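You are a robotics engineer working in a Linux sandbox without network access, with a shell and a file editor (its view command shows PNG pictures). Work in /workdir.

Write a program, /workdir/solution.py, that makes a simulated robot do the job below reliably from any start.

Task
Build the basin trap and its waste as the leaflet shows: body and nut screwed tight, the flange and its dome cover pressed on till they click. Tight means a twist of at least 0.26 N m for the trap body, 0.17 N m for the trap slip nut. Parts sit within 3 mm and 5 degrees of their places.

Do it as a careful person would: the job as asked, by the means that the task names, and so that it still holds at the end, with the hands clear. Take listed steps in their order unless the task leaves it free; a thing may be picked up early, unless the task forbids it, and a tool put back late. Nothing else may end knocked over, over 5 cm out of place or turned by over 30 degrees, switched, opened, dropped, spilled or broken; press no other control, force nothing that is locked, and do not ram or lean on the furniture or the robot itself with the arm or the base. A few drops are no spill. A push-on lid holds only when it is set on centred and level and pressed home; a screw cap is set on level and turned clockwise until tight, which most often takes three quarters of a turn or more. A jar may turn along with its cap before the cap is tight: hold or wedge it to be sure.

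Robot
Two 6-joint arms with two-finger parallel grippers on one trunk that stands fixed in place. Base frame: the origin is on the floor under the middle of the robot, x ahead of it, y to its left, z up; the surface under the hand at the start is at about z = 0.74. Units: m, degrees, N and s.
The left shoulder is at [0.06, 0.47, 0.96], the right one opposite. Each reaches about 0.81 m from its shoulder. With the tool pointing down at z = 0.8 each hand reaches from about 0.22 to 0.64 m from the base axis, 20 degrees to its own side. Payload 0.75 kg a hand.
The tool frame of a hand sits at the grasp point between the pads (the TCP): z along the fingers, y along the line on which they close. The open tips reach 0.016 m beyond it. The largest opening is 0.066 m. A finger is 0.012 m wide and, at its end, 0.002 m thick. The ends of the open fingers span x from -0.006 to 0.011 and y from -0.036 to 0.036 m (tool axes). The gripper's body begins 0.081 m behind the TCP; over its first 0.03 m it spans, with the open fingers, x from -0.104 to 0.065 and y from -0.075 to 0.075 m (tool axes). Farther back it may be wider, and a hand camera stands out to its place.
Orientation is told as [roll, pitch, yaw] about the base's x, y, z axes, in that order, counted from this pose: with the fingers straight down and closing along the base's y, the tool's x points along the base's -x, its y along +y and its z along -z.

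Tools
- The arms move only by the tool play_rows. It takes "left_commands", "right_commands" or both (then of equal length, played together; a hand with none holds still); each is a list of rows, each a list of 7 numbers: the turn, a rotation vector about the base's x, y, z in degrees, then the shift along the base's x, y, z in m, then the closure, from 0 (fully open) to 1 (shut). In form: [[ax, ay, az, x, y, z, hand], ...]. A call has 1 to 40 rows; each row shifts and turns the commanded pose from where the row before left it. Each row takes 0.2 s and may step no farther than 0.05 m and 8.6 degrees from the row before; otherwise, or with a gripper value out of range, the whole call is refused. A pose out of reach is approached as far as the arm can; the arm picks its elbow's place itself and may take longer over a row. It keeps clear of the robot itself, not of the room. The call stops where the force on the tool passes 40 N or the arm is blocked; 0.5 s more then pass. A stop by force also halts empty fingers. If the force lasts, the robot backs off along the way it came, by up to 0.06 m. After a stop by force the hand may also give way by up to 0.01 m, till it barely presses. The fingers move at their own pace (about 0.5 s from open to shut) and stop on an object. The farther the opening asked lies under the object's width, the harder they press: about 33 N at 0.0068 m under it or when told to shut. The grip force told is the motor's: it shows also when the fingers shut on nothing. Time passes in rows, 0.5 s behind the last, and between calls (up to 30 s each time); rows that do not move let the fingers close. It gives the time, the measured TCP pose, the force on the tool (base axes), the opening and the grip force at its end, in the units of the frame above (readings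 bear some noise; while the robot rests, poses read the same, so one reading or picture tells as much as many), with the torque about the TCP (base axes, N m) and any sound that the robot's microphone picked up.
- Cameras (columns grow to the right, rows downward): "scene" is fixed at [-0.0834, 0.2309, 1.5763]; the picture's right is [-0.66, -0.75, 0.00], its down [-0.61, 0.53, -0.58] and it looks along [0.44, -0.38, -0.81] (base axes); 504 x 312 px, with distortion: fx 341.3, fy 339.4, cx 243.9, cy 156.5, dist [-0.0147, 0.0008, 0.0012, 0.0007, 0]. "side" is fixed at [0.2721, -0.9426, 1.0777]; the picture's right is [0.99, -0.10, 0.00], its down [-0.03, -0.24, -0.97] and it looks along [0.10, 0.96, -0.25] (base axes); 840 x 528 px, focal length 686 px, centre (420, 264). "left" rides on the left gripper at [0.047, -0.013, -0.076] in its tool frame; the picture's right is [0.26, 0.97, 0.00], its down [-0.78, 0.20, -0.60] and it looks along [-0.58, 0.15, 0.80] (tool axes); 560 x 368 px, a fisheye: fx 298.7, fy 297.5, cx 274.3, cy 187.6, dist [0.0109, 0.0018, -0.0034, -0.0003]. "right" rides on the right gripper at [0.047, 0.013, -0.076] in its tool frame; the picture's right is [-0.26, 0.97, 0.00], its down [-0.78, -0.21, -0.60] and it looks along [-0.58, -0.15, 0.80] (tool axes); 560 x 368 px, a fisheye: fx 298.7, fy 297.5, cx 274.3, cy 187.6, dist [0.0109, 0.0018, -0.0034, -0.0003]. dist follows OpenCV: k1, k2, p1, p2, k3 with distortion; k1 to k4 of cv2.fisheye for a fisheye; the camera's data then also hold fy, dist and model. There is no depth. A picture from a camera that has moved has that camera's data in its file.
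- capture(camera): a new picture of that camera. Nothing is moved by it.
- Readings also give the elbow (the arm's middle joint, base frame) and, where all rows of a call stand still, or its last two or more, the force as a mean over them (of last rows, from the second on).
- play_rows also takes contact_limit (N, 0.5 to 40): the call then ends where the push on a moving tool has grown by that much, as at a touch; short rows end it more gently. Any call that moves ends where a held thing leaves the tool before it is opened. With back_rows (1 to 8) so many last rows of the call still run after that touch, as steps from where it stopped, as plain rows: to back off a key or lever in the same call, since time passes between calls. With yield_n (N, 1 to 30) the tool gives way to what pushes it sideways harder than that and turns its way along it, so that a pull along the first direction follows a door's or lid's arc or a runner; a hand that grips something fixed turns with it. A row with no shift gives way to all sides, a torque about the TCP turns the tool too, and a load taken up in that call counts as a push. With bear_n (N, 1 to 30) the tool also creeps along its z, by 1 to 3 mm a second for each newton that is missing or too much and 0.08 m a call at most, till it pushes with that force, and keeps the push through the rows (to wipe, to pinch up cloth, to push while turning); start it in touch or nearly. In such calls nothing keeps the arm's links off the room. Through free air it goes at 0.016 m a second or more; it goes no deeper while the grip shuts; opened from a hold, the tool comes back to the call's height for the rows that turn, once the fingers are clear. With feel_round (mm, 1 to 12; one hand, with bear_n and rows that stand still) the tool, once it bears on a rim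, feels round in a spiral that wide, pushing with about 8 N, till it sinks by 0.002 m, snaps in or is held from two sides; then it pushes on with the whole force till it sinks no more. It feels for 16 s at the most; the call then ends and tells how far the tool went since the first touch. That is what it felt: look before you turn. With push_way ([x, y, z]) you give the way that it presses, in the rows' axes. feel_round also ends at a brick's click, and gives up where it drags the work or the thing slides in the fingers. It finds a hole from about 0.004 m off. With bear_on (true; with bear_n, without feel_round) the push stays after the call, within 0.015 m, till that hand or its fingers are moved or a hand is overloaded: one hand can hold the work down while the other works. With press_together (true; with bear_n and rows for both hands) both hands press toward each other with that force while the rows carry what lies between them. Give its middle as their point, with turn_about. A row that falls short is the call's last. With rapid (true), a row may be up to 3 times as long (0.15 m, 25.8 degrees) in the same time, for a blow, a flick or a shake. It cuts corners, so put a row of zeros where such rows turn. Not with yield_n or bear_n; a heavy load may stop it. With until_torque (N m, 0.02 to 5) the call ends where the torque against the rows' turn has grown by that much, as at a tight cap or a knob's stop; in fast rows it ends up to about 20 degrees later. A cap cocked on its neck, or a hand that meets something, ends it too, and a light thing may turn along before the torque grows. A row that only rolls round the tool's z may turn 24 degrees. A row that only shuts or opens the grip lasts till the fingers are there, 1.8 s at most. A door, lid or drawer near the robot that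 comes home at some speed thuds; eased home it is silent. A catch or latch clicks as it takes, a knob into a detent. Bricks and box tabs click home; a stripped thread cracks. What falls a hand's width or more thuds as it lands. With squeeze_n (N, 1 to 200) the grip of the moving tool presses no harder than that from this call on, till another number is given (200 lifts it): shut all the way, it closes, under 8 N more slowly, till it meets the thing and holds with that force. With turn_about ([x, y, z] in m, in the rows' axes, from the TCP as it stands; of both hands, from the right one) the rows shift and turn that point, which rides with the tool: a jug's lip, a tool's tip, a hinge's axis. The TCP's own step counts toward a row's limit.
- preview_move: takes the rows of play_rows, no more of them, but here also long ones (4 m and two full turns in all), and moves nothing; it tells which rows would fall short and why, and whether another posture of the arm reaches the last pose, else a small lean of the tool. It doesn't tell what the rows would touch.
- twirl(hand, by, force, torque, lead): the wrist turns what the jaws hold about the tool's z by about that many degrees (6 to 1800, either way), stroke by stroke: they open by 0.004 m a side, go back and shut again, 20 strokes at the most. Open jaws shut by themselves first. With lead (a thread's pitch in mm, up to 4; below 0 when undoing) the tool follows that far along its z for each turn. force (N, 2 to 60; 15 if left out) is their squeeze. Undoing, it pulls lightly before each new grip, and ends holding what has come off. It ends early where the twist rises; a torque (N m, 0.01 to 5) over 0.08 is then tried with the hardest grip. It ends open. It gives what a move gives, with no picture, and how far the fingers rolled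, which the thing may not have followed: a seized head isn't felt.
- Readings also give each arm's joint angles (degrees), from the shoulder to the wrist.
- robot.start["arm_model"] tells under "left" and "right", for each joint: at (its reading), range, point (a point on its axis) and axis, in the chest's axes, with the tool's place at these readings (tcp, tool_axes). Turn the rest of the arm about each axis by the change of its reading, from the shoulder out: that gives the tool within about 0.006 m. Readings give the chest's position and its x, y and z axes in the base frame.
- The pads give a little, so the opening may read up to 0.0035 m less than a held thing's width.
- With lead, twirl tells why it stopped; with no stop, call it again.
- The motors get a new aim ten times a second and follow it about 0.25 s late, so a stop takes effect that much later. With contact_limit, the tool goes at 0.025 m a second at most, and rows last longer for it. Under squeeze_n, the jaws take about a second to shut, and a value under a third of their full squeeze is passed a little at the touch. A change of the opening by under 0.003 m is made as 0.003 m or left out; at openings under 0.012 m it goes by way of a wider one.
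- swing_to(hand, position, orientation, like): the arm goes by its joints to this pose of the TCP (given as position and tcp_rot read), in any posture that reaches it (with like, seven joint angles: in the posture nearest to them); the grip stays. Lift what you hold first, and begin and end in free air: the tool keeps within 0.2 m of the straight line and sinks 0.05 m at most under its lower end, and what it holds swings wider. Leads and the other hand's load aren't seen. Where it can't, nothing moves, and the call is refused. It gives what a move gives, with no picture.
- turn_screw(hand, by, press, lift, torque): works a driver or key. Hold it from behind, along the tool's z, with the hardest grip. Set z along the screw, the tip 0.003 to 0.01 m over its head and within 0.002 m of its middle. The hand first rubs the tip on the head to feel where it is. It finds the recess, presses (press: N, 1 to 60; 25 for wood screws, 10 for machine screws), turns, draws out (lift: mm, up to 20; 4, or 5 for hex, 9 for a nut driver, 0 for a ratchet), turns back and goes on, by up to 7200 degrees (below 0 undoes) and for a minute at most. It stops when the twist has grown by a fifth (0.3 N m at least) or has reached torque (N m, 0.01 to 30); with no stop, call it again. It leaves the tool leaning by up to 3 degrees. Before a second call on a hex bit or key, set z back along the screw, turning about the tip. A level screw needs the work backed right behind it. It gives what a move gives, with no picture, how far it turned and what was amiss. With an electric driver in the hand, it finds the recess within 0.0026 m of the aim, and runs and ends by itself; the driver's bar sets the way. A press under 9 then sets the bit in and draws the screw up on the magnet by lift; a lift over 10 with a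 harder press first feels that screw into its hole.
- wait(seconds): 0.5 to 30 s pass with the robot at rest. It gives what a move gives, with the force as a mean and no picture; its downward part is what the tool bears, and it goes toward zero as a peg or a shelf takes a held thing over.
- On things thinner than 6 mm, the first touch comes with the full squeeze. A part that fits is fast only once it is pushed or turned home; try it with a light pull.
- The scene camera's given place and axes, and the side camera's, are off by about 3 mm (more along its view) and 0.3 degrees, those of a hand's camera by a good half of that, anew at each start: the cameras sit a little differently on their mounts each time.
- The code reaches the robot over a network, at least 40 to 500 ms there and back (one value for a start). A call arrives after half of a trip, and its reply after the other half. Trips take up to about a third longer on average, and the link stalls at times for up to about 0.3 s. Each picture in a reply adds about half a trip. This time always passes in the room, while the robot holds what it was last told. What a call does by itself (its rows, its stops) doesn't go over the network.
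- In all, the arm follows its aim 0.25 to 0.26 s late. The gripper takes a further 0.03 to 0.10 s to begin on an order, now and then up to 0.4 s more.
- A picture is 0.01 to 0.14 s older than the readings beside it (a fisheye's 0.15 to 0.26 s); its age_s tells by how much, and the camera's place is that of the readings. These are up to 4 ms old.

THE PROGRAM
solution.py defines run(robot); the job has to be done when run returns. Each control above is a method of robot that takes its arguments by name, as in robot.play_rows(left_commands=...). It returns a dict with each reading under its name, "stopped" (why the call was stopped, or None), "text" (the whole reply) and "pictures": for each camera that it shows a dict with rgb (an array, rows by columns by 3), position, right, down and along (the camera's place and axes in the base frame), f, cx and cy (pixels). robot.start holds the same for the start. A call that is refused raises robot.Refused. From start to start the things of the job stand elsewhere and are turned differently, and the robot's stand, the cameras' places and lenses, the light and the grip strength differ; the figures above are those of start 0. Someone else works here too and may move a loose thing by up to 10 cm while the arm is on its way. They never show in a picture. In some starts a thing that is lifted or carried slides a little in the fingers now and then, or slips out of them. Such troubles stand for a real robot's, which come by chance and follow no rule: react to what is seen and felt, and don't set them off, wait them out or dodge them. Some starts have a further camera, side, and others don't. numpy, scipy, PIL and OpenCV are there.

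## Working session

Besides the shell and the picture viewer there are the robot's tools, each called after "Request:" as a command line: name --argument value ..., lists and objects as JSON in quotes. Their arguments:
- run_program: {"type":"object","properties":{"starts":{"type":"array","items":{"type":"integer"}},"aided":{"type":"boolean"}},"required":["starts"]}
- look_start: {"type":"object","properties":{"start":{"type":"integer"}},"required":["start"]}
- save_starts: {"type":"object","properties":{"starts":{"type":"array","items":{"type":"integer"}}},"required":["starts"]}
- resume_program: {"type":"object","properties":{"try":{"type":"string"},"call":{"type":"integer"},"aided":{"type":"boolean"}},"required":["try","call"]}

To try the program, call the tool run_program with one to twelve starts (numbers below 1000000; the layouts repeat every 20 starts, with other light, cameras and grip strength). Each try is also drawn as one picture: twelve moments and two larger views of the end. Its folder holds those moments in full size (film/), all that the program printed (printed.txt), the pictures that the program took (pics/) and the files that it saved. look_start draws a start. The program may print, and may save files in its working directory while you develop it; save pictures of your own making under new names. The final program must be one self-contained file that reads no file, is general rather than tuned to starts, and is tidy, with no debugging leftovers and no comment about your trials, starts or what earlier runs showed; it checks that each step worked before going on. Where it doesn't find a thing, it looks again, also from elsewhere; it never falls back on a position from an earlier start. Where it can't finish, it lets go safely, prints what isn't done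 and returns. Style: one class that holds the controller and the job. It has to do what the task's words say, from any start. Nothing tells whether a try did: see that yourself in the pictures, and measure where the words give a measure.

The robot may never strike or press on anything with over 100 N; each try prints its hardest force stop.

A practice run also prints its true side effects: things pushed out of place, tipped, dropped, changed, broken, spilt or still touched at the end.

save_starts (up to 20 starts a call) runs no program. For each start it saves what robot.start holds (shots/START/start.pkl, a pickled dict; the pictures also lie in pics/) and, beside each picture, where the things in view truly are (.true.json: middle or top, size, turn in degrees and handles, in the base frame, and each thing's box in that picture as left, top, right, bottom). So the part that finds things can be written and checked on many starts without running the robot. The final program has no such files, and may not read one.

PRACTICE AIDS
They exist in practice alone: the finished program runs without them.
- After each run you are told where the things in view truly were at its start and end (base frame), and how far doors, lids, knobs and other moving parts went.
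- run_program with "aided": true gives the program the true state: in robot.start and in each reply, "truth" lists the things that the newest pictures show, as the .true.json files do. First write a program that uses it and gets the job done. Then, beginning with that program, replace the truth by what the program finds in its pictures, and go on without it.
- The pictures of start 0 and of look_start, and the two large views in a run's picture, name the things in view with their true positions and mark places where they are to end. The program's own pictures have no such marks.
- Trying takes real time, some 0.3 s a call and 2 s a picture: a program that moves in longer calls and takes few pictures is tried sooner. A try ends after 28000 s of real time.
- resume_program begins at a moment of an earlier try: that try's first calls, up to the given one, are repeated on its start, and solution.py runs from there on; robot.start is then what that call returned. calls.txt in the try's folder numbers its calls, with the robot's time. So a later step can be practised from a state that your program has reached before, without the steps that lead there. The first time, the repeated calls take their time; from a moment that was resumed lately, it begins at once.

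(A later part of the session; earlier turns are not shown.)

Request:
run_program --starts '[20,21]' --aided true

```text
start 20: the program ran to its end; ended at 1254 s after 588 calls; force stops 0; side effects: none; picture: runs/035_start20/film.png
truly, at the start (base frame, m): trap bowl middle [0.298, -0.126, 0.773], turned -74.0 degrees; large trap seal middle [0.319, 0.054, 0.757], turned -91.0 degrees; trap inlet pipe middle [0.5, -0.082, 0.8], turned 155.0 degrees; trap cone washer middle [0.386, 0.153, 0.758], turned -91.0 degrees; trap slip ring middle [0.306, 0.155, 0.756], turned -91.0 degrees; hair catcher basket middle [0.533, 0.115, 0.767], turned -171.0 degrees; trap body middle [0.484, -0.222, 0.789], turned -91.0 degrees; trap slip nut middle [0.294, -0.03, 0.76], turned -161.0 degrees; basin waste flange middle [0.452, -0.327, 0.771], turned -118.0 degrees; waste dome cover middle [0.359, -0.381, 0.747], turned -157.0 degrees; teal work board middle [0.392, -0.072, 0.753], turned -91.0 degrees; basin trap leaflet middle [0.686, -0.196, 0.873], turned -87.0 degrees
truly, at the end (base frame, m): trap bowl middle [0.28, -0.01, 0.773], turned 180.0 degrees; large trap seal middle [0.28, -0.009, 0.786], turned -122.0 degrees; trap inlet pipe middle [0.281, -0.009, 0.866], turned 167.0 degrees; trap cone washer middle [0.281, -0.009, 0.873], turned -153.0 degrees; trap slip ring middle [0.349, -0.066, 0.749], turned -122.0 degrees; hair catcher basket middle [0.533, 0.115, 0.767], turned -171.0 degrees; trap body middle [0.293, -0.004, 0.829], turned 24.0 degrees; trap slip nut middle [0.338, -0.214, 0.76], turned 80.0 degrees; basin waste flange middle [0.452, -0.327, 0.771], turned -118.0 degrees; waste dome cover middle [0.359, -0.381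, 0.747], turned -157.0 degrees; teal work board middle [0.392, -0.072, 0.753], turned -91.0 degrees
truly, parts that move: heated towel rail switch slides from 0 (shut) to 13 (open) mm: 0 at the start, 0 to 0 on the way, 0 at the end
 ['work', 'carry_on', 'build_in', 'build_in', 'mount', 'sight', 'sight']
Setback: the stack is not where it was
checkpoint work3 call 577
   [585] SOUND ['heard: thud']
[588 1254s] SETBACK found no clear way for the left hand ['work', 'work', 'free_hands', 'free_hand', 'park', 'travel']
Setback: found no clear way for the left hand
Traceback (most recent call last):
  File "solution.py", line 1867, in run
    try: experiment(robot)
         ~~~~~~~~~~^^^^^^^
  File "solution.py", line 2086, in experiment
    b = builder(robot, T_); b.resumed = CHECKPOINT is not None and not getattr(b, 'from_work', 0); b.build(); b.say('finished', b.done)
                                                                                                   ~~~~~~~^^
  File "solution.py", line 1804, in build
    return self.work()
           ~~~~~~~~~^^
  File "solution.py", line 2078, in work
    if s.setbacks > MAX_SETBACKS: raise RuntimeError('too many setbacks')
                                  ^^^^^^^^^^^^^^^^^^^^^^^^^^^^^^^^^^^^^^^
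RuntimeError: too many setbacks

................................................................................................................................................................................................................................................................................................................................................................................................................................................................................................................................................................................................................................................................................................................................................................................................................................................................................................................................................................................................................................................................................................................................................................................................................................................
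 line 2078, in work
    if s.setbacks > MAX_SETBACKS: raise RuntimeError('too many setbacks')
                                  ^^^^^^^^^^^^^^^^^^^^^^^^^^^^^^^^^^^^^^^
RuntimeError: too many setbacks

cpu 116.4 calls 589 pictures 135

start 21: the program ran to its end; ended at 1184 s after 514 calls; force stops 0; side effects: bt cone is still touched; picture: runs/035_start21/film.png
truly, at the start (base frame, m): trap bowl middle [0.326, 0.047, 0.773], turned -19.0 degrees; large trap seal middle [0.369, 0.146, 0.757], turned -90.0 degrees; trap inlet pipe middle [0.567, 0.005, 0.8], turned -14.0 degrees; trap cone washer middle [0.434, 0.235, 0.758], turned -90.0 degrees; trap slip ring middle [0.354, 0.235, 0.756], turned -90.0 degrees; hair catcher basket middle [0.501, 0.216, 0.767], turned 50.0 degrees; trap body middle [0.491, -0.09, 0.776], turned -16.0 degrees; trap slip nut middle [0.348, -0.146, 0.76], turned 142.0 degrees; basin waste flange middle [0.477, -0.297, 0.764], turned -13.0 degrees; waste dome cover middle [0.333, -0.277, 0.752], turned -24.0 degrees; teal work board middle [0.444, 0.01, 0.753], turned -90.0 degrees; basin trap leaflet middle [0.735, 0.044, 0.873], turned -86.0 degrees
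truly, at the end (base frame, m): trap bowl middle [0.335, 0.033, 0.773], turned 162.0 degrees; large trap seal middle [0.335, 0.033, 0.786], turned 33.0 degrees; trap inlet pipe middle [0.335, 0.033, 0.866], turned -29.0 degrees; trap cone washer middle [0.321, -0.075, 0.752], turned -30.0 degrees; trap slip ring middle [0.354, 0.235, 0.756], turned -90.0 degrees; hair catcher basket middle [0.501, 0.216, 0.767], turned 50.0 degrees; trap body middle [0.348, 0.032, 0.829], turned -4.0 degrees; trap slip nut middle [0.348, -0.146, 0.76], turned 142.0 degrees; basin waste flange middle [0.477, -0.297, 0.764], turned -13.0 degrees; waste dome cover middle [0.333, -0.278, 0.752], turned -24.0 degrees; teal work board middle [0.444, 0.01, 0.753], turned -90.0 degrees; pink lip tint middle [0.454, -0.265, 0.566], turned -90.0 degrees; purple work board middle [0.524, 0.0, 0.536], turned -90.0 degrees; carousel mirror middle [0.479, -0.33, 0.566], turned -90.0 degrees; small carousel tier middle [0.614, -0.18, 0.552], turned -90.0 degrees; carousel divider middle [0.535, -0.345, 0.558], turned -90.0 degrees
2 gap 4.0
[514 1184s]   lowered: left [0.7, -0.4, 4.7] in 1 push 0.0 F [3.4, -6.2, -0.4]
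[514 1184s]   lowered: left [0.0, 0.0, 11.2] in 0 push 0 F [3.4, -6.2, -0.4]
[514 1184s] SETBACK the left hand cannot go straight on ['work', 'work', 'free_hands', 'free_hand', 'lower', 'lower', 'go']
Setback: the left hand cannot go straight on
Traceback (most recent call last):
  File "solution.py", line 1867, in run
    try: experiment(robot)
         ~~~~~~~~~~^^^^^^^
  File "solution.py", line 2086, in experiment
    b = builder(robot, T_); b.resumed = CHECKPOINT is not None and not getattr(b, 'from_work', 0); b.build(); b.say('finished', b.done)
                                                                                                   ~~~~~~~^^
  File "solution.py", line 1804, in build
    return self.work()
           ~~~~~~~~~^^
  File "solution.py", line 2078, in work
    if s.setbacks > MAX_SETBACKS: raise RuntimeError('too many setbacks')
                                  ^^^^^^^^^^^^^^^^^^^^^^^^^^^^^^^^^^^^^^^
RuntimeError: too many setbacks

................................................................................................................................................................................................................................................................................................................................................................................................................................................................................................................................................................................................................................................................................................................................................................................................................................................................................................................................................................................................................................................................................................................................................................................................................................................
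 line 2078, in work
    if s.setbacks > MAX_SETBACKS: raise RuntimeError('too many setbacks')
                                  ^^^^^^^^^^^^^^^^^^^^^^^^^^^^^^^^^^^^^^^
RuntimeError: too many setbacks

cpu 97.4 calls 515 pictures 111
```

```bash
cd /workdir && ls && wc -l src/*.py && grep -v stock runs/035_start20/printed.txt | cut -c1-220 | tail -120
```

```text
build.py
dev
exp
pics
runs
shots
solution.py
src
start0
v
  169 src/a_geometry.py
   73 src/b_pictures.py
   75 src/c_calibration.py
  200 src/d_shapes.py
   99 src/e_fitting.py
  206 src/f_finding.py
   63 src/g_recipes.py
  218 src/m_motion.py
  127 src/n_planning.py
  155 src/o_stock.py
  153 src/p_handling.py
  271 src/q_job.py
    4 src/z_run.py
 1813 total
[280 599s] stroke right q5 -154..160 20:-0.01/0.4/z131.4 20:0.06/0.5/z130.8 20:0.02/0.4/z130.4 20:0.03/0.3/z129.9 20:-0.01/0.2/z129.4 20:0.01/0.3/z129.0 20:-0.01/0.2/z128.5
[289 618s]   settled [-0.0, -0.1, 0.9] in 2
[291 620s] closed gap 39.8
[291 620s] regrip body at [-111.1, 57.4, 43.7] tilt 0.3 stack moved [0.9, -0.7] agree 0.18  | true mid [-124.0, 55.0, 85.0] tilt 0 z [44.0, 126.0]
[298 639s] stroke right q5 -154..160 20:0.08/0.9/z130.0 20:0.05/0.6/z129.6 20:0.02/0.5/z128.9 20:-0.02/0.5/z128.4 20:0.05/0.7/z127.3 20:0.03/0.6/z126.5 20:0.08/0.4/z125.2
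[307 656s]   settled [-0.2, -0.0, 0.2] in 2
[309 659s] closed gap 40.0
[309 659s] regrip body at [-110.6, 57.7, 41.7] tilt 0.5 stack moved [-0.4, 0.5] agree 0.16  | true mid [-117.0, 46.0, 83.0] tilt 1 z [41.0, 124.0]
[317 676s] stroke right q5 -154..72 20:0.03/0.2/z127.0 20:0.02/0.4/z126.5 20:0.03/0.3/z126.2 20:0.18/0.7/z125.7 28:0.16/0.8/z123.8 30:0.21/1.0/z123.8 32:0.32/1.8/z123.6 32:0.33/1.8/z123.7
[323 686s] inspect body at [-113.3, 59.7, 40.8] tilt 0.7 (0.194, True) stack moved [-3.4, 2.4] agree 0.15  | true mid [-100.0, 66.0, 81.0] tilt 0 z [40.0, 122.0]
[323 686s]   proud 1.0
checkpoint 04_pipe call 323
[323 686s] === STEP pipe
[325 699s] plan pipe 24 places -> ('right', 'slant 10', 'lean 10', 'cost 0', [41.0, 47.0, 58.0, 1.0, 64.0, -2.0]) cpu 0.1
[328 705s] refit pipe at [108.2, -8.6, 0.0] tilt 0.0 moved [0.1, -0.5, -0.1] (0.235, True)  | true mid [108.0, -8.0, 52.0] tilt 0 z [0.0, 105.0]
[331 710s] refit pipe at [108.1, -8.6, 0.1] tilt 0.0 moved [-0.1, 0.0, 0.0] (0.232, True)  | true mid [108.0, -8.0, 52.0] tilt 0 z [0.0, 105.0]
[334 715s]   settled [-0.1, -0.1, 0.4] in 2
[336 718s] closed gap 30.5
[338 720s] hold pipe change [-0.2, 0.2, 0.4] [-0.   0.2  0. ] agree 0.24 gap 30.5
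[339 725s] brought to [-113.0, 59.8, 67.0] q [65. 24. 72. -1. 73.  7.]
[343 732s] hold pipe change [-0.5, -0.1, -0.5] [ 0.1 -0.4  0. ] agree 0.19 gap 30.2
[343 732s] sight: off axis [-0.4, -0.7] z 134.9 tilt [-0.3 -0.1] base tilt [0.6 0.4] stack moved [0.9, 0.0] agree 0.19
[347 736s] hold pipe change [-0.0, 0.0, -0.1] [-0.  -0.1  0. ] agree 0.19 gap 30.2
[347 736s] sight: off axis [-1.1, 0.2] z 130.3 tilt [-0.1 -0.2] base tilt [0.6 0.4] stack moved [-0.0, -0.2] agree 0.19
[359 756s]   dipped in 9 off [-0.2, -0.2, -3.1] F [-1.8, -2.5, -2.2]
[371 782s]   lowered: left [-0.2, -0.1, -0.2] in 12 push 3.0 F [-0.5, 0.1, -0.3]
[373 782s] hold pipe change [-0.8, -0.0, 0.4] [-0.  -0.4 -0. ] agree 0.10 gap 30.2
[373 782s] sight: off axis [0.4, 0.1] z 66.7 tilt [ 0.  -0.1] base tilt [0.6 0.4] stack moved [-0.5, -0.0] agree 0.22
[380 790s] inspect pipe at [-112.4, 60.0, 66.5] tilt 0.7 (0.217, True) stack moved [0.5, 0.4] agree 0.17  | true mid [-113.0, 60.0, 118.0] tilt 0 z [66.0, 171.0]
[380 790s]   proud 0.6
checkpoint 05_washer call 380
[380 790s] === STEP washer
[380 790s] SETBACK found no clear way for the left hand ['carry_on', 'build_in', 'build_in', 'mount', 'fetch', 'park', 'travel']
Setback: found no clear way for the left hand
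checkpoint work1 call 380
[414 878s] doubts [[56.0, -258.2, 28.2], [-23.7, -286.8, 5.5]] found 10
[423 914s] doubts [[-36.8, -301.4, 7.0]] found 9
checkpoint 06_washer call 423
[423 914s] === STEP washer
[423 914s] plan washer 24 places -> ('left', 'slant 0', 'lean 0', 'cost 5', [40.0, 38.0, 91.0, 2.0, 55.0, -2.0]) cpu 1.1
[426 930s] refit washer at [-10.1, 225.4, 7.1] tilt 0.0 moved [-0.1, -0.4, 0.0] (0.21, True)  | true mid [-9.0, 225.0, 10.0] tilt 0 z [7.0, 14.0]
[429 935s] refit washer at [-10.0, 225.6, 7.3] tilt 0.0 moved [0.1, 0.2, 0.1] (0.262, True)  | true mid [-9.0, 225.0, 10.0] tilt 0 z [7.0, 14.0]
[434 943s]   settled [0.7, -0.1, 0.6] in 4
[436 946s] closed gap 3.4
[438 948s] hold washer change [-0.8, 0.8, -1.6] [-0.4 -0.6 -0. ] agree 0.23 gap 3.4
[438 948s] SETBACK the washer cannot be brought to its place as it is held ['work', 'carry_on', 'build_in', 'build_in', 'mount', 'bring', 'bring']
Setback: the washer cannot be brought to its place as it is held
checkpoint work2 call 438
[450 973s]   lowered: left [1.2, -0.6, 16.3] in 10 push 3.0 F [-1.0, 1.6, 6.7]
[478 1043s] doubts [[-9.2, 226.8, 11.8], [92.0, -249.9, 12.4]] found 10
[488 1079s] doubts [] found 10
checkpoint 07_washer call 488
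[488 1079s] === STEP washer
[488 1079s] plan washer 24 places -> ('left', 'slant 0', 'lean 0', 'cost 5', [44.0, 39.0, 90.0, 2.0, 55.0, 17.0]) cpu 1.0
[491 1093s] refit washer at [-9.1, 225.8, 7.1] tilt 0.0 moved [-0.2, 0.1, 0.1] (0.204, True)  | true mid [-8.0, 225.0, 10.0] tilt 0 z [7.0, 14.0]
[494 1099s] refit washer at [-9.5, 226.1, 7.2] tilt 0.0 moved [-0.4, 0.3, 0.1] (0.243, True)  | true mid [-8.0, 225.0, 10.0] tilt 0 z [7.0, 14.0]
[497 1104s]   settled [0.0, 0.2, 0.7] in 2
[499 1106s] closed gap 3.9
[501 1107s] hold washer change [-0.1, -0.6, -1.2] [ 0.3 -1.3 -0. ] agree 0.22 gap 3.9
[502 1112s] brought to [-112.6, 59.2, 168.0] q [ 66.  39.  53.   1.  93. -22.]
[506 1118s] hold washer change [-0.1, -0.1, -0.0] [ 0.4 -1.5  0. ] agree 0.20 gap 3.9
[506 1118s] sight: off axis [4.6, -3.6] z 184.5 tilt [1.3 1.4] base tilt [-1.1  0.1] stack moved [-1.0, 1.1] agree 0.20
[509 1121s] hold washer change [-0.1, -0.1, -0.6] [-1.1 -1.2 -0. ] agree 0.23 gap 3.9
[509 1121s] sight: off axis [0.7, 0.2] z 176.2 tilt [-2.   0.9] base tilt [-1.2 -0. ] stack moved [-0.3, 0.4] agree 0.20
[519 1138s]   dipped in 7 off [0.4, -0.2, -2.0] F [-0.3, 1.4, -0.7]
[523 1144s]   lowered: left [1.0, -1.4, 0.8] in 4 push 9.0 F [2.9, -8.3, 12.1]
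[525 1144s] hold washer change [-0.3, 0.3, 0.8] [-2.4 -1.9 -0. ] agree 0.22 gap 3.9
[525 1144s] sight: off axis [2.1, -0.7] z 168.0 tilt [-2.1  1.7] base tilt [-2.2 -0.5] stack moved [0.0, -0.6] agree 0.19
[528 1146s] hold washer change [-0.1, 0.0, 0.6] [ 1.5  0.6 -0. ] agree 0.22 gap 3.9
[528 1146s] sight: off axis [-0.2, -2.0] z 175.3 tilt [ 2.3 -1.2] base tilt [-1.9  0.4] stack moved [0.3, 0.8] agree 0.20
[531 1152s]   dipped in 1 off [0.2, -0.0, 0.9] F [-0.8, -0.9, 0.9]
[534 1158s]   lowered: left [0.2, 0.1, -0.5] in 3 push 6.0 F [-0.2, 0.4, 0.2]
[536 1158s] hold washer change [0.0, 0.5, -2.8] [-6.9 -1.8  0. ] agree 0.23 gap 4.2
[536 1158s] sight: off axis [0.2, 0.8] z 170.0 tilt [-6.4  1.1] base tilt [-1.3 -0.2] stack moved [-0.2, 0.8] agree 0.16
[540 1162s] hold washer change [0.1, -0.3, 0.2] [ 1.6 -0.3  0. ] agree 0.24 gap 3.9
[540 1162s] sight: off axis [0.8, -0.6] z 173.7 tilt [1.9 0.2] base tilt [-1.5  0.2] stack moved [-0.1, -0.7] agree 0.17
[544 1169s]   dipped in 2 off [0.3, 0.1, 1.0] F [-0.6, 2.1, -0.6]
[549 1178s]   lowered: left [0.4, 0.2, 0.6] in 5 push 9.0 F [-1.6, 1.2, 5.9]
[551 1178s] hold washer change [-0.2, 0.2, 1.4] [ 0.8 -0.6 -0. ] agree 0.22 gap 3.9
[551 1178s] sight: off axis [-0.5, 1.4] z 167.0 tilt [1.4 0.5] base tilt [-1.4  0. ] stack moved [1.4, -0.8] agree 0.13
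[558 1186s] inspect washer at [-109.0, 58.5, 122.7] tilt 2.3 (0.096, True) stack moved [3.8, -1.8] agree 0.05  | true mid [-112.0, 61.0, 125.0] tilt 0 z [122.0, 129.0]
[558 1186s]   proud 1.1
checkpoint 08_ring call 558
[558 1186s] === STEP ring
[560 1201s] plan ring 24 places -> ('left', 'slant 0', 'lean 0', 'cost 4', [50.0, 31.0, 106.0, 2.0, 46.0, 22.0]) cpu 0.4
[563 1206s] refit ring at [-90.0, 225.7, 7.0] tilt 0.0 moved [-0.3, 0.3, -0.0] (0.261, True)  | true mid [-89.0, 225.0, 8.0] tilt 0 z [7.0, 10.0]
[566 1211s] refit ring at [-90.2, 225.6, 7.0] tilt 0.0 moved [-0.1, -0.1, 0.0] (0.272, True)  | true mid [-89.0, 225.0, 8.0] tilt 0 z [7.0, 10.0]
[568 1214s]   settled [-0.0, -0.2, 0.3] in 1
[570 1217s] closed gap 39.8
[572 1219s] hold ring change [-0.3, 0.2, -0.9] [-0.9  0.3  0. ] agree 0.26 gap 39.8
[573 1225s] brought to [-110.0, 56.3, 160.0] q [63. 40. 50.  3. 92. -9.]
[577 1233s] hold ring change [-0.0, 0.0, 0.1] [ 0.2 -0.3  0. ] agree 0.25 gap 39.8
[577 1233s] SETBACK the stack is not where it was ['work', 'carry_on', 'build_in', 'build_in', 'mount', 'sight', 'sight']
Setback: the stack is not where it was
checkpoint work3 call 577
   [585] SOUND ['heard: thud']
[588 1254s] SETBACK found no clear way for the left hand ['work', 'work', 'free_hands', 'free_hand', 'park', 'travel']
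Setback: found no clear way for the left hand
Traceback (most recent call last):
  File "solution.py", line 1867, in run
    try: experiment(robot)
         ~~~~~~~~~~^^^^^^^
  File "solution.py", line 2086, in experiment
    b = builder(robot, T_); b.resumed = CHECKPOINT is not None and not getattr(b, 'from_work', 0); b.build(); b.say('finished', b.done)
                                                                                                   ~~~~~~~^^
  File "solution.py", line 1804, in build
    return self.work()
           ~~~~~~~~~^^
  File "solution.py", line 2078, in work
    if s.setbacks > MAX_SETBACKS: raise RuntimeError('too many setbacks')
                                  ^^^^^^^^^^^^^^^^^^^^^^^^^^^^^^^^^^^^^^^
RuntimeError: too many setbacks

............................................................................................................................................................................................................................
 line 2078, in work
    if s.setbacks > MAX_SETBACKS: raise RuntimeError('too many setbacks')
                                  ^^^^^^^^^^^^^^^^^^^^^^^^^^^^^^^^^^^^^^^
RuntimeError: too many setbacks

cpu 116.4 calls 589 pictures 135
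```

```bash
cd /workdir && cat src/q_job.py
```

```text
    # -------------------------------------------------------------- the job

    def in_the_way(self, site):
        """The loose parts that lie too near a site; the seal is gone before the stack grows."""
        return [part for part in self.parts_but(*self.stack) if part.name != "bowl" and
                distance_to(site + np.outer([0.005, 0.04], Z), [part]).min() < (0.04 if part.name == "seal" else 0.075)]

    def choose_site(self):
        """The spot of the board where one hand can work upright, the other can help, and little is in the way."""
        bowl = self.parts["bowl"]
        spots = self.board_spots(0.04)
        if bowl.pose[2, 2] > 0.999 and beyond_board(bowl.pose[:3, 3]) < -0.035:
            spots = np.vstack([spots, bowl.pose[:3, 3] * [1, 1, 0]])
        spots = spots[(distance_to(spots + Z * 0.003, self.fixtures) > 0.04) & (self.off_platform(spots) > 0.05)]
        near, far = self.reaches(spots)
        costs = 1500 * np.maximum(near - 0.52, 0) + 1000 * np.maximum(far - 0.56, 0) + 30 * far
        costs += 6 * (np.linalg.norm(spots - bowl.pose[:3, 3], axis=1) > 0.002)
        costs += [7 * len(self.in_the_way(spot)) for spot in spots]
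        return spots[costs.argmin()]

    def clear_site(self):
        for _ in range(8):
            for part in self.in_the_way(self.site)[:1]:
                for arm in self.arms:
                    self.park(arm)
                self.restage(part)
        if self.in_the_way(self.site):
            raise Setback("the site could not be cleared")

    def place_bowl(self, bowl):
        self.site = self.choose_site()
        self.clear_site()
        if np.linalg.norm(bowl.pose[:3, 3] - self.site) > 0.004:
            places = [(0, place) for place in all_round(self.site)]
            self.set_down(self.fetch(bowl, places, 0.02), places)
        if bowl.pose[2, 2] < 0.999:
            raise Setback("the bowl does not stand level")
        self.stack = [bowl]

    def sight(self, arm):
        """See with both hands how the held part lies against the one that it goes onto."""
        part, base = arm.held, self.parts[RECIPES[self.step].onto]
        shots = [self.look(arm), self.look(self.other(arm))]
        self.check_hold(arm, shots[0])
        if self.find_stack(shots) < 0.03:
            raise Setback("the stack is not where it was")
        lean = {"pipe": 2, "flange": 1, "basket": 2}.get(base.name, 0)
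        freedom = play_of(base, [1, 1, 0.3], [lean, lean, 0], centre=base.pose[:3, 3])
        others = self.parts_but(part, base)
        seek(base, shots, [part, *others], freedom, 12)
        polish([(part, self.hold_freedom(arm, 0.5)), (base, freedom)], shots, others, MM)
        arm.hold = inverse(shots[0].tool) @ part.pose

    def mount(self, part):
        """Fetch a part and lower it into or over the stack; return the arm, which still holds it."""
        how, wound = RECIPES[part.name], part.name == "body"
        hover = max(how.meets, self.stack_top())
        rise = hover + 0.014 - how.freed
        arm = self.fetch(part, [(0, place) for place in all_round(self.on_axis(how.freed))], rise, wound)
        self.bring(arm, [(0, place) for place in all_round(self.on_axis(how.freed))], rise, wound)
        self.watch(arm, hover)
        self.sight(arm)
        for miss in [0 * Z, 0 * Z, *circle(6) * 0.6 * MM, *circle(6) * 1.2 * MM]:
            self.settle(arm, self.tool_for(arm, self.on_axis(hover + 0.005)), MM, 2)
            self.sight(arm)
            self.settle(arm, self.tool_for(arm, self.on_axis(how.meets + 0.004) + miss), 1.2 * MM, 3)
            self.dip(arm, carry(arm.hold, Z * (hover - how.meets)), self.on_axis(hover) + miss,
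                     min(how.meets - how.freed, 0.004))
            self.lower(arm, self.tool_for(arm, self.on_axis(how.freed) + miss), 9)
            self.sight(arm)
            height = part.pose[2, 3]
            aside = np.linalg.norm(part.pose[:3, 3] - self.on_axis(height))
            if height < max(how.freed + 0.002, how.meets - 0.006) and aside < (1 if part.name == "seal" else 2) * MM:
                return arm
        raise Setback("the %s would not go on" % part.name)

    def push_home(self, part, across=None):
        """Push a part down the stack with both fingertips, till it clicks or gives no more; return the arm."""
        how, gap = RECIPES[part.name], PUSH_GAP[part.name]
        for arm in self.arms:
            self.park(arm)

        def touching(axes):
            return np.array([PAD_MIDDLE + 0.006 * np.clip(-axes[2, 0] / 0.15, -1, 1) * (gap > 0), 0, TIP])

        def tips_at(height, axes):
            return pose(self.on_axis(height) - axes @ touching(axes), axes)

        top = self.stack_top()
        start = top + 0.005
        tools = [(0.5 * abs(slant) + (0 if across is None else 30 * abs(slanted(around, 0)[:, 1] @ across)),
                  tips_at(start, slanted(around, slant)))
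                 for around in range(0, 360, 15) for slant in (-20, -10, 0, 10, 20)]
        push = min(filter(None, (self.easiest(arm, tools, gap, but=self.stack) for arm in self.arms)),
                   key=lambda option: option.cost, default=None)
        if push is None:
            raise Setback("no hand can press on the %s" % part.name)
        arm, axes = push.arm, push.tool[:3, :3]
        self.travel(arm, push.near[1])
        self.find_stack([self.look(arm)])
        self.set_grip(arm, gap)
        self.settle(arm, tips_at(start, axes), 1.2 * MM, 3)
        self.dip(arm, touching(axes), self.on_axis(top), 0.002)
        most, past = (36, 0.005) if part.name in CLICKING else (30 if part.name == "seal" else 15, 0.5 * MM)
        self.lower(arm, tips_at(how.seat + part.height - past, axes), most, lambda: part.name in self.clicked)
        self.ease(arm)
        self.go(arm, backed(tips_at(start, axes), 0.02))
        self.set_grip(arm, FULL_GAP)
        return arm

    def seat(self, part, arm):
        """Push a part that is on the stack till it is home, turning the hand from one push to the next."""
        across = None
        for _ in range(4):
            proud = self.inspect(arm, part)
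            if proud < 1.8 * MM and (part.name not in CLICKING or part.name in self.clicked or across is not None):
                return
            arm = self.push_home(part, across)
            across = self.tool(arm)[:3, 1]
        raise Setback("the %s would not go home" % part.name)

    def take_hold(self, part, arms):
        """Grip a threaded part from straight above, with the wrist wound back; return the arm."""
        gap = RECIPES[part.name].width + 0.012

        def grip_at(axes):
            return pose(self.stack[0].pose[:3, 3] * [1, 1, 0] + Z * part.pose[2, 3], axes) @ grasp(part.name, 0)

        tools = [(0, shifted(grip_at(turn(Z * yaw)), Z * 0.005)) for yaw in range(0, 360, 10)]
        take = min(filter(None, (self.easiest(arm, tools, gap, wound=True) for arm in arms)),
                   key=lambda option: option.cost, default=None)
        if take is None:
            raise Setback("no hand can turn the %s" % part.name)
        arm = take.arm
        self.set_grip(arm, gap)
        self.travel(arm, take.near[0])
        shot = self.look(arm)
        self.find_stack([shot], 2)
        freedom = play_of(part, [0.5, 0.5, 2], [1, 1, 0])
        seek(part, [shot], self.parts_but(part), freedom, 12)
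        polish([(part, freedom)], [shot], self.parts_but(part))
        self.settle(arm, grip_at(take.tool[:3, :3] @ FINGERS_DOWN), 0.6 * MM, 4)
        self.close_on(arm, part)
        return arm

    def stroke(self, arm, part, twists):
        """Turn a gripped part clockwise as far as the wrist goes; tell whether it has come tight.
        Pressing down keeps the bowl from turning along. The twists felt so far are kept in a list."""
        axis, start = self.stack[0].pose[:3, 3], self.tool(arm)
        start = turned(start, turn_onto(start[:3, 2], -Z), carry(start, Z * TIP))
        done, press, firm = 0, 20, 0
        while firm < 2 and MIRROR[arm.name] * arm.q[5] < 150 and press < 40:
            step = min(45 if press == 20 else 12, 160 - MIRROR[arm.name] * arm.q[5])
            sunk, path = self.tool(arm)[2, 3] - start[2, 3], [arm.q]
            for angle_on in np.linspace(0, step, int(step / 8) + 2)[1:]:
                goal = turned(start, turn(-Z * (done + angle_on)), axis)
                path.append(self.joints(arm, shifted(goal, Z * (sunk - PITCH * angle_on / 360)), path[-1]))
                if path[-1] is None:
                    raise Setback("the hand cannot follow the %s round" % part.name)
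            self.steer(arm, path[1:], False, -Z * press)
            done += step
            part.pose = turned(part.pose, turn(-Z * step), axis)
            part.pose[2, 3] = max(part.pose[2, 3] - PITCH * step / 360, RECIPES[part.name].seat)
            twists.append(self.reply[arm.name + "_torque"][2])
            gained = twists[-1] - np.clip(np.percentile(twists, 25), 0, 0.1)
            if gained > TIGHT[part.name] + 0.04:
                firm += 1
            elif gained > 0.12:
                press = max(press + 2, 28)
            else:
                press = 20
        return firm == 2

    def screw(self, part, arm=None):
        """Screw a part down till it is tight, beginning with the arm that holds it, if one does."""
        twists, arms = [], [arm] if arm else self.arms
        for other in self.arms:
            if other is not arm:
                self.park(other)
        for _ in range(9):
            arm = arm or self.take_hold(part, arms)
            arm.held, arms = None, [arm]
            tight = self.stroke(arm, part, twists)
            self.let_go(arm, RECIPES[part.name].width + 0.012, 0.04 if tight else 0.006)
            if tight:
                if self.inspect(arm, part) > 2 * MM:
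                    raise Setback("the %s is stiff, but not home" % part.name)
                return
            arm = None
        raise Setback("the %s would not come tight" % part.name)

    def build_in(self, name):
        """Do one step of the leaflet, from however far it has got."""
        if name not in self.parts:
            raise Setback("the %s is not to be seen" % name)
        part, arm = self.parts[name], self.arms[1]
        if name == "bowl":
            return self.place_bowl(part)
        self.site = self.stack[0].pose[:3, 3] * [1, 1, 0]
        if part is not self.stack[-1]:
            arm = self.mount(part)
            self.stack.append(part)
            if name == "body":
                return self.screw(part, arm)
            self.let_go(arm, opening_for(name))
            self.set_grip(arm, FULL_GAP)
        if name in TIGHT:
            self.inspect(arm, part)
            self.screw(part)
        else:
            self.seat(part, arm)
        part.pose = pose(self.on_axis(RECIPES[name].seat), turn(Z * bearing(part.pose[:3, 0])))
        return None

    def free_hand(self, arm):
        """Put down what a hand holds, or let it go where it is already on the stack; then draw back."""
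        part = arm.held
        if part and not grips(arm, part):
            del self.parts[part.name]
            arm.held = None
        elif part and not (self.stack and distance_to(part.pose[None, :3, 3], self.stack)[0] < -4 * MM):
            try:
                self.steer(arm, self.way_up(arm, arm.q, 0.02) or [arm.q])
                self.set_down(arm, self.upright_places(part) + self.lying_places(part))
            except Setback:
                if arm.held:
                    self.lower(arm, shifted(self.tool(arm), -Z * part.skin.dot(part.pose[2, :3]).min()
                                            - Z * (part.pose[2, 3] + 0.008)), 3)
        if np.abs(arm.q - HOME).max() > 3:
            self.ease(arm)
            arm.held = None
            self.set_grip(arm, min(arm.gap + 0.009, FULL_GAP))
            self.steer(arm, self.line(arm, arm.q, backed(self.tool(arm), 0.03)) or [arm.q])
            self.steer(arm, self.way_up(arm, arm.q, 0.04) or [arm.q])
        self.set_grip(arm, FULL_GAP)
        self.park(arm)

    def free_hands(self):
        for arm in sorted(self.arms, key=lambda arm: arm.held is not None):
            self.free_hand(arm)

    def work(self):
        """Find the things and do the steps that are left."""
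        if self.leaflet is None:
            shots = self.survey()
            self.leaflet = find_leaflet(shots)
            self.take_stock(shots)
        else:
            self.free_hands()
            self.take_stock()
        self.carry_on()

    def carry_on(self):
        for self.step in RECIPES:
            if self.step not in self.done:
                self.build_in(self.step)
                self.done.append(self.step)
        for arm in self.arms:
            self.park(arm)

    def build(self):
        """Do the job, starting afresh from a look round after each setback."""
        for _ in range(12):
            try:
                return self.work()
            except (Setback, self.robot.Refused) as setback:
                print("Setback:", setback)
        self.free_hands()
        print("Not done:", ", ".join(name for name in RECIPES if name not in self.done))
        return None
```

```bash
cd /workdir && cat src/g_recipes.py src/m_motion.py
```

```text
# ------------------------------------------------------------------ how each part is handled

def recipe(onto, squeeze, slant, *millimetres):
    names = ("grip", "depth", "width", "meets", "freed", "seat")
    return SimpleNamespace(onto=onto, squeeze=squeeze, slant=slant, **dict(zip(names, np.array(millimetres) * MM)))


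# In the leaflet's order: the part that it goes onto, the squeeze (N), the most that the hand may
# slant against its axis; in mm the height of the grip on it, how far the tips reach past that and
# its width there; then the height of its foot where it meets the stack, is let go and is home.
RECIPES = {
    "bowl": recipe(None, 20, 40, 28, 8, 56.4, 0, 0, 0),
    "seal": recipe("bowl", 15, 10, 2, 2.5, 3.9, 51, 51.5, 36),
    "body": recipe("bowl", 200, 0, 76, 6, 40.6, 50, 48.5, 40),
    "pipe": recipe("body", 25, 30, 92, 6, 32, 122, 67, 66),
    "washer": recipe("pipe", 15, 20, 5, 2, 3.8, 171, 168, 122),
    "ring": recipe("pipe", 12, 20, 1.5, 3, 40.6, 171, 160, 129),
    "nut": recipe("pipe", 200, 20, 14, 6, 51, 150, 142, 112),
    "flange": recipe("pipe", 25, 20, 44.5, 5, 58.4, 171, 157, 155),
    "basket": recipe("flange", 15, 30, 31, 5, 11.6, 201, 180, 177),
    "dome": recipe("basket", 20, 20, 4.5, 3.5, 51.8, 215, 208.5, 207),
}
# The soft rings are pinched by their wall, at this radius, so that they stay round.
WALL = {"seal": 26.6 * MM, "washer": 18.1 * MM}
# The twist (N m) at which a thread is tight, and the threads' pitch.
TIGHT, PITCH = {"body": 0.26, "nut": 0.17}, 3 * MM
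CLICKING = ("flange", "dome")
# The opening with which the fingertips push a part home.
PUSH_GAP = {"seal": 51.5 * MM, "pipe": 27.5 * MM, "washer": 34.5 * MM, "ring": 34.5 * MM,
            "flange": 44 * MM, "basket": 0.0, "dome": 0.0}
FULL_GAP, TIP, PAD_MIDDLE = 66 * MM, 16 * MM, 3.5 * MM


def slanted(around, slant):
    """Axes of a tool that comes down a part's axis, slanted about the line on which it closes."""
    return turn(Z * around) @ turn(Y * slant) @ FINGERS_DOWN


def grasp(name, around, slant=0, side=0):
    """The tool's pose in a part's frame. A threaded part is held on the axis of the wrist."""
    how, axes = RECIPES[name], slanted(around, slant)
    held_at = [0 if name in TIGHT else PAD_MIDDLE, side * WALL.get(name, 0), TIP - how.depth]
    return pose(Z * how.grip - axes @ held_at, axes)


def opening_for(name):
    return min(RECIPES[name].width + (9 if name in WALL else 16) * MM, FULL_GAP)


def grips(arm, part):
    """Whether the fingers stand as far apart as they do on this part; their pads give a little."""
    return abs(arm.gap - RECIPES[part.name].width + MM) < (2 if part.name in WALL else 4) * MM


def backed(tool, distance):
    return shifted(tool, -tool[:3, 2] * distance)


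def all_round(point, rotation=np.eye(3)):
    """A pose at a point, turned every way about the vertical."""
    return [pose(point, turn(Z * yaw) @ rotation) for yaw in range(0, 360, 15)]


# ------------------------------------------------------------------ the controller

HOME = np.array([10.0, -15, 90, 0, 90, 0])
# Where the right hand goes to look over the table: x, y and z in the robot's frame, lean and roll.
SURVEY = [(0.25, -0.04, 0.95, -15, -50), (0.24, -0.24, 1.01, 20, -70), (0.23, -0.40, 0.98, 10, 60),
          (0.34, -0.37, 0.97, 10, 70), (0.38, -0.41, 0.96, 30, 100), (0.47, -0.36, 1.02, 30, 160)]
# The spots of the table that it then looks at, each from a bearing against that of its arm.
OVERVIEW = [(-0.09, -0.1, 0), (0.07, -0.1, 20), (0.08, -0.3, -40), (-0.03, -0.33, 50), (-0.1, -0.3, -70)]
FIXTURES = [("nest", 0.025, 0), ("stub", 0.095, -0.135), ("peg", 0.09, 0.15), ("long rails", -0.075, 0.13),
            ("short rails", -0.01, 0.225), ("short rails", -0.09, 0.225)]


class Setback(Exception):
    """A step did not go as planned."""


class TrapBuilder:
    """Drives both arms, keeps track of the parts and puts them together."""

    def __init__(self, robot):
        self.robot = robot
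        self.arms = [SimpleNamespace(name=hand, held=None, grip=0.0, adrift=False) for hand in HANDS]
        self.fixtures = [new_part(name, pose([x, y, 0])) for name, x, y in FIXTURES]
        self.parts, self.stack, self.done, self.clicked = {}, [], [], set()
        self.leaflet = self.site = self.step = None
        self.unknown_height = 0.0
        self.chance = np.random.default_rng(0)
        self.read(robot.start)
        for arm in self.arms:
            arm.aim = arm.q
            arm.errors, arm.knowledge = -0.748 * np.eye(18)[8], np.diag(ERROR_SPREAD**-2.0)
            arm.slack = np.array([[0, -1.2, -0.4, 0, 0.1, 0], [0.13, 1.05, 0.45, 0.12, 0.25, 0.15]]).T
            arm.doubt = np.eye(2) * (0.3 * arm.slack[:, 1, None, None])**2
            start = robot.start["pictures"][arm.name]
            camera = pose(start["position"], np.column_stack([start[key] for key in ("right", "down", "along")]))
            arm.mount = inverse(forward(arm.name, arm.q)) @ camera

    # -------------------------------------------------------------- readings and rows

    def read(self, reply):
        self.reply = reply
        if "heard: snap" in reply["text"]:
            self.clicked.add(self.step)
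        for arm in self.arms:
            axes = Rotation.from_euler("xyz", reply[arm.name + "_tcp_rot"], degrees=True).as_matrix()
            arm.q = sharpened(arm.name, np.delete(reply[arm.name + "_joint angles"], 2),
                              pose(reply[arm.name + "_position"], axes @ FINGERS_DOWN))
            arm.gap = reply[arm.name + "_finger_gap"]
            if arm.held:
                arm.held.pose = self.tool(arm) @ arm.hold

    def tool(self, arm, q=None):
        """Where the tool truly is, or would be at other readings."""
        return true_tool(arm.name, arm.errors, arm.q if q is None else q)

    def joints(self, arm, tool, near=None):
        """The readings at which the tool truly has this pose; None if there are none."""
        q = backward(arm.name, inverse(base_pose(arm.name, arm.errors)) @ tool, arm.q if near is None else near)
        if q is not None and (JOINT_LOW < q - arm.errors[:6]).all() and (q - arm.errors[:6] < JOINT_HIGH).all():
            return q - arm.errors[:6]
        return None

    def play(self, arm, aims, **options):
        """Send the motors through these joint angles, in rows of allowed length."""
        rows = []
        for aim in aims:
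            step = step_between(forward(arm.name, arm.aim), forward(arm.name, aim))
            count = int(max(np.linalg.norm(step[:3]) / 0.045, np.linalg.norm(step[3:]) / 8.4)) + 1
            rows += [[*(np.roll(step, 3) / count).tolist(), float(arm.grip)]] * count
            arm.aim = aim
        for first in range(0, len(rows), 40):
            self.read(self.robot.play_rows(**{arm.name + "_commands": rows[first:first + 40]}, **options))
            if self.reply["stopped"] or "out of reach" in self.reply["text"]:
                arm.aim, arm.adrift = arm.q, True
                raise Setback("the arm was stopped: " + str(self.reply["stopped"] or "out of reach"))

    def swing(self, arm, q):
        """Go by the joints to q. This also makes the motors' aim known exactly."""
        arm.aim, arm.adrift = q + arm.slack[:, 0] * leverage(arm.name, q), False
        tool = forward(arm.name, arm.aim)
        angles = Rotation.from_matrix(tool[:3, :3] @ FINGERS_DOWN).as_euler("xyz", degrees=True)
        self.read(self.robot.swing_to(hand=arm.name, position=tool[:3, 3].tolist(), orientation=angles.tolist(),
                                      like=np.insert(arm.aim, 2, 0).tolist()))

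    def steer(self, arm, path, free=True, push=np.zeros(3)):
        """Lead the joints along a path, aiming ahead by what sag and friction hold back."""
        start = arm.q
        ways = np.clip(np.diff([start, *path], axis=0) / 0.03, -1, 1)
        levers, drag = [leverage(arm.name, q) for q in (start, *path)], arm.slack[:, 1]
        rests = [start, *path] + arm.slack[:, 0] * levers + strain_for(arm.name, start, push)
        aims = rests + drag * np.vstack([ways[0], ways])
        self.play(arm, [*aims, aims[-1], aims[-1], rests[-1]])
        arm.doubt[:, 0, 0] += (drag * np.abs(path[-1] - start)[1:].max() / 50)**2 + (drag / 40)**2
        for joint in np.flatnonzero(free & (np.abs(ways[-1]) == 1)):
            blend, doubt = np.array([levers[-1][joint], ways[-1, joint]]), arm.doubt[joint]
            gain = doubt @ blend / (blend @ doubt @ blend + 0.13**2)
            arm.slack[joint] += gain * np.clip(path[-1][joint] - arm.q[joint], -0.7, 0.7)
            doubt -= np.outer(gain, blend @ doubt)

    def between(self, arm, start, end, pace=1.0):
        """Joint angles from start to end, a row apart."""
        travel = np.abs(end - start) @ np.linalg.norm(jacobian(arm.name, start)[:3], axis=0)
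        count = int(max(travel / 0.05, np.linalg.norm(end - start) / 8) / pace) + 1
        return list(np.linspace(start, end, count + 1)[1:])

    def line(self, arm, start, goal, stride=0.02):
        """Joint angles that take the tool in a straight line to a pose; None if it can't."""
        tool, path = self.tool(arm, start), [start]
        step = step_between(tool, goal)
        count = int(max(np.linalg.norm(step[:3]) / stride, np.linalg.norm(step[3:]) / 8)) + 1
        for share in np.linspace(0, 1, count + 1)[1:]:
            path.append(self.joints(arm, nudged(tool, share * step), path[-1]))
            if path[-1] is None or np.abs(path[-1] - path[-2]).max() > 30:
                return None
        return path[1:]

    def go(self, arm, goal, stride=0.01, **options):
        """Take the tool in a straight line to a pose."""
        path = self.line(arm, arm.q, goal, stride)
        if path is None:
            raise Setback("the %s hand cannot go straight on" % arm.name)
        self.steer(arm, path, **options)

    def settle(self, arm, goal, within=0.5 * MM, tries=5):
        """Correct the tool's pose till it is that close to the goal."""
        for _ in range(tries):
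            step = step_between(self.tool(arm), goal)
            if np.linalg.norm(step * [1, 1, 0.5, MM, MM, MM]) < within:
                break
            self.go(arm, goal, 5 * MM)

    def dip(self, arm, point, target, depth):
        """Take a point of the tool down through a target, and on by a depth. Every joint that moves
        lands a little off, so the wrist is trimmed first, and then the shoulder moves alone."""
        for tries_left in range(10, -1, -1):
            at, slope = slopes(lambda q: carry(self.tool(arm, q), point), arm.q, [0.01] * 6)
            change = np.zeros(6)
            change[[1, 3, 4]] = np.linalg.lstsq(slope[:, [1, 3, 4]], target - at, rcond=0.05)[0]
            off = abs(change) * np.linalg.norm(slope, axis=0) * [0, 0, 0, 1, 1, 0] > (0.4 - 0.02 * tries_left) * MM
            if not off.any() or not tries_left:
                break
            self.steer(arm, [arm.q + change * off])
        dip = np.eye(6)[1] * (target[2] - depth - at[2]) / slope[2, 1]
        self.steer(arm, [arm.q + dip / 2, arm.q + dip], free=False)

    def lower(self, arm, goal, most, until=lambda: False):
        """Go down to a pose, pushing harder (N) where it does not give, up to the most."""
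        push, stride, left = 0, 3 * MM, self.tool(arm)[2, 3] - goal[2, 3]
        while left > 0.6 * MM and push <= most and not until():
            try:
                self.go(arm, shifted(goal, Z * max(left - stride, 0)), 1.5 * MM, free=False, push=-Z * push)
            except Setback:
                if "force" in str(self.reply["stopped"]):
                    return
                raise
            before, left = left, self.tool(arm)[2, 3] - goal[2, 3]
            if before - left < 0.35 * min(stride, before):
                push, stride = push + 3, 3 * MM
            elif not push:
                stride = min(stride + 2 * MM, 7 * MM, max(left / 2, 3 * MM))

    def ease(self, arm):
        """Stop pushing, and stay in place."""
        self.play(arm, [arm.q + arm.slack[:, 0] * leverage(arm.name, arm.q)] * 2)

    def set_grip(self, arm, gap, squeeze=200):
        arm.grip = float(np.clip(1 - gap / FULL_GAP, 0, 1))
        self.play(arm, [arm.aim], squeeze_n=squeeze)

    # -------------------------------------------------------------- looking

    def snap(self, arm):
        picture = self.robot.capture(camera=arm.name)["pictures"][arm.name]
        lens = SimpleNamespace(focus=np.array([picture["f"], picture["fy"]]), dist=picture["dist"],
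                               centre=np.array([picture["cx"], picture["cy"]]))
        shot = SimpleNamespace(hand=arm.name, q=arm.q, gap=arm.gap, lens=lens, tool=self.tool(arm),
                               camera=true_camera(arm, arm.errors, arm.q),
                               image=cv2.GaussianBlur(picture["rgb"].astype(np.float32), (0, 0), 0.7))
        shot.outline = board_outline(shot)
        return shot

    def look(self, arm):
        """A shot from where the hand is. What it shows of the board keeps the arm calibrated."""
        shot, other = self.snap(arm), self.other(arm)
        calibrate(arm, [shot], [2, 1, 0.5, 0.5])
        shot.tool, shot.camera, shot.balance = self.tool(arm), true_camera(arm, arm.errors, arm.q), arm.balance
        close = np.linalg.norm(self.tool(other)[:3, 3] - shot.camera[:3, 3]) < 0.35
        prepare(shot, *[self.tool(other), other.gap] * int(close))
        if arm.held:
            arm.held.pose = shot.tool @ arm.hold
        return shot

    def survey(self):
        """Photograph the table from all round with each hand, and calibrate its arm from that."""
        shots = []
        for arm in self.arms:
            self.swing(arm, HOME)
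        for arm in self.arms:
            side, own = MIRROR[arm.name], []
            for x, y, height, lean, roll in SURVEY:
                place = np.array([x, side * y, height - 0.748])
                heading = bearing(place - SHOULDER[arm.name])
                goal = self.joints(arm, pose(place, tool_axes(heading, lean, side * roll)))
                self.steer(arm, self.between(arm, arm.q, goal))
                own.append(self.snap(arm))
            self.steer(arm, self.between(arm, arm.q, HOME))
            shots.append(own)
        middle = board_middle(sum(shots, []))
        for arm, own in zip(self.arms, shots):
            arm.errors[6:9] -= middle
            calibrate(arm, own, [30, 20, 12, 8, 5, 3, 2, 1.2, 0.8, 0.5, 0.5])
            arm.balance = white_balance(own)
            for shot in own:
                shot.balance = arm.balance
                prepare(shot)
        return sum(shots, [])
```

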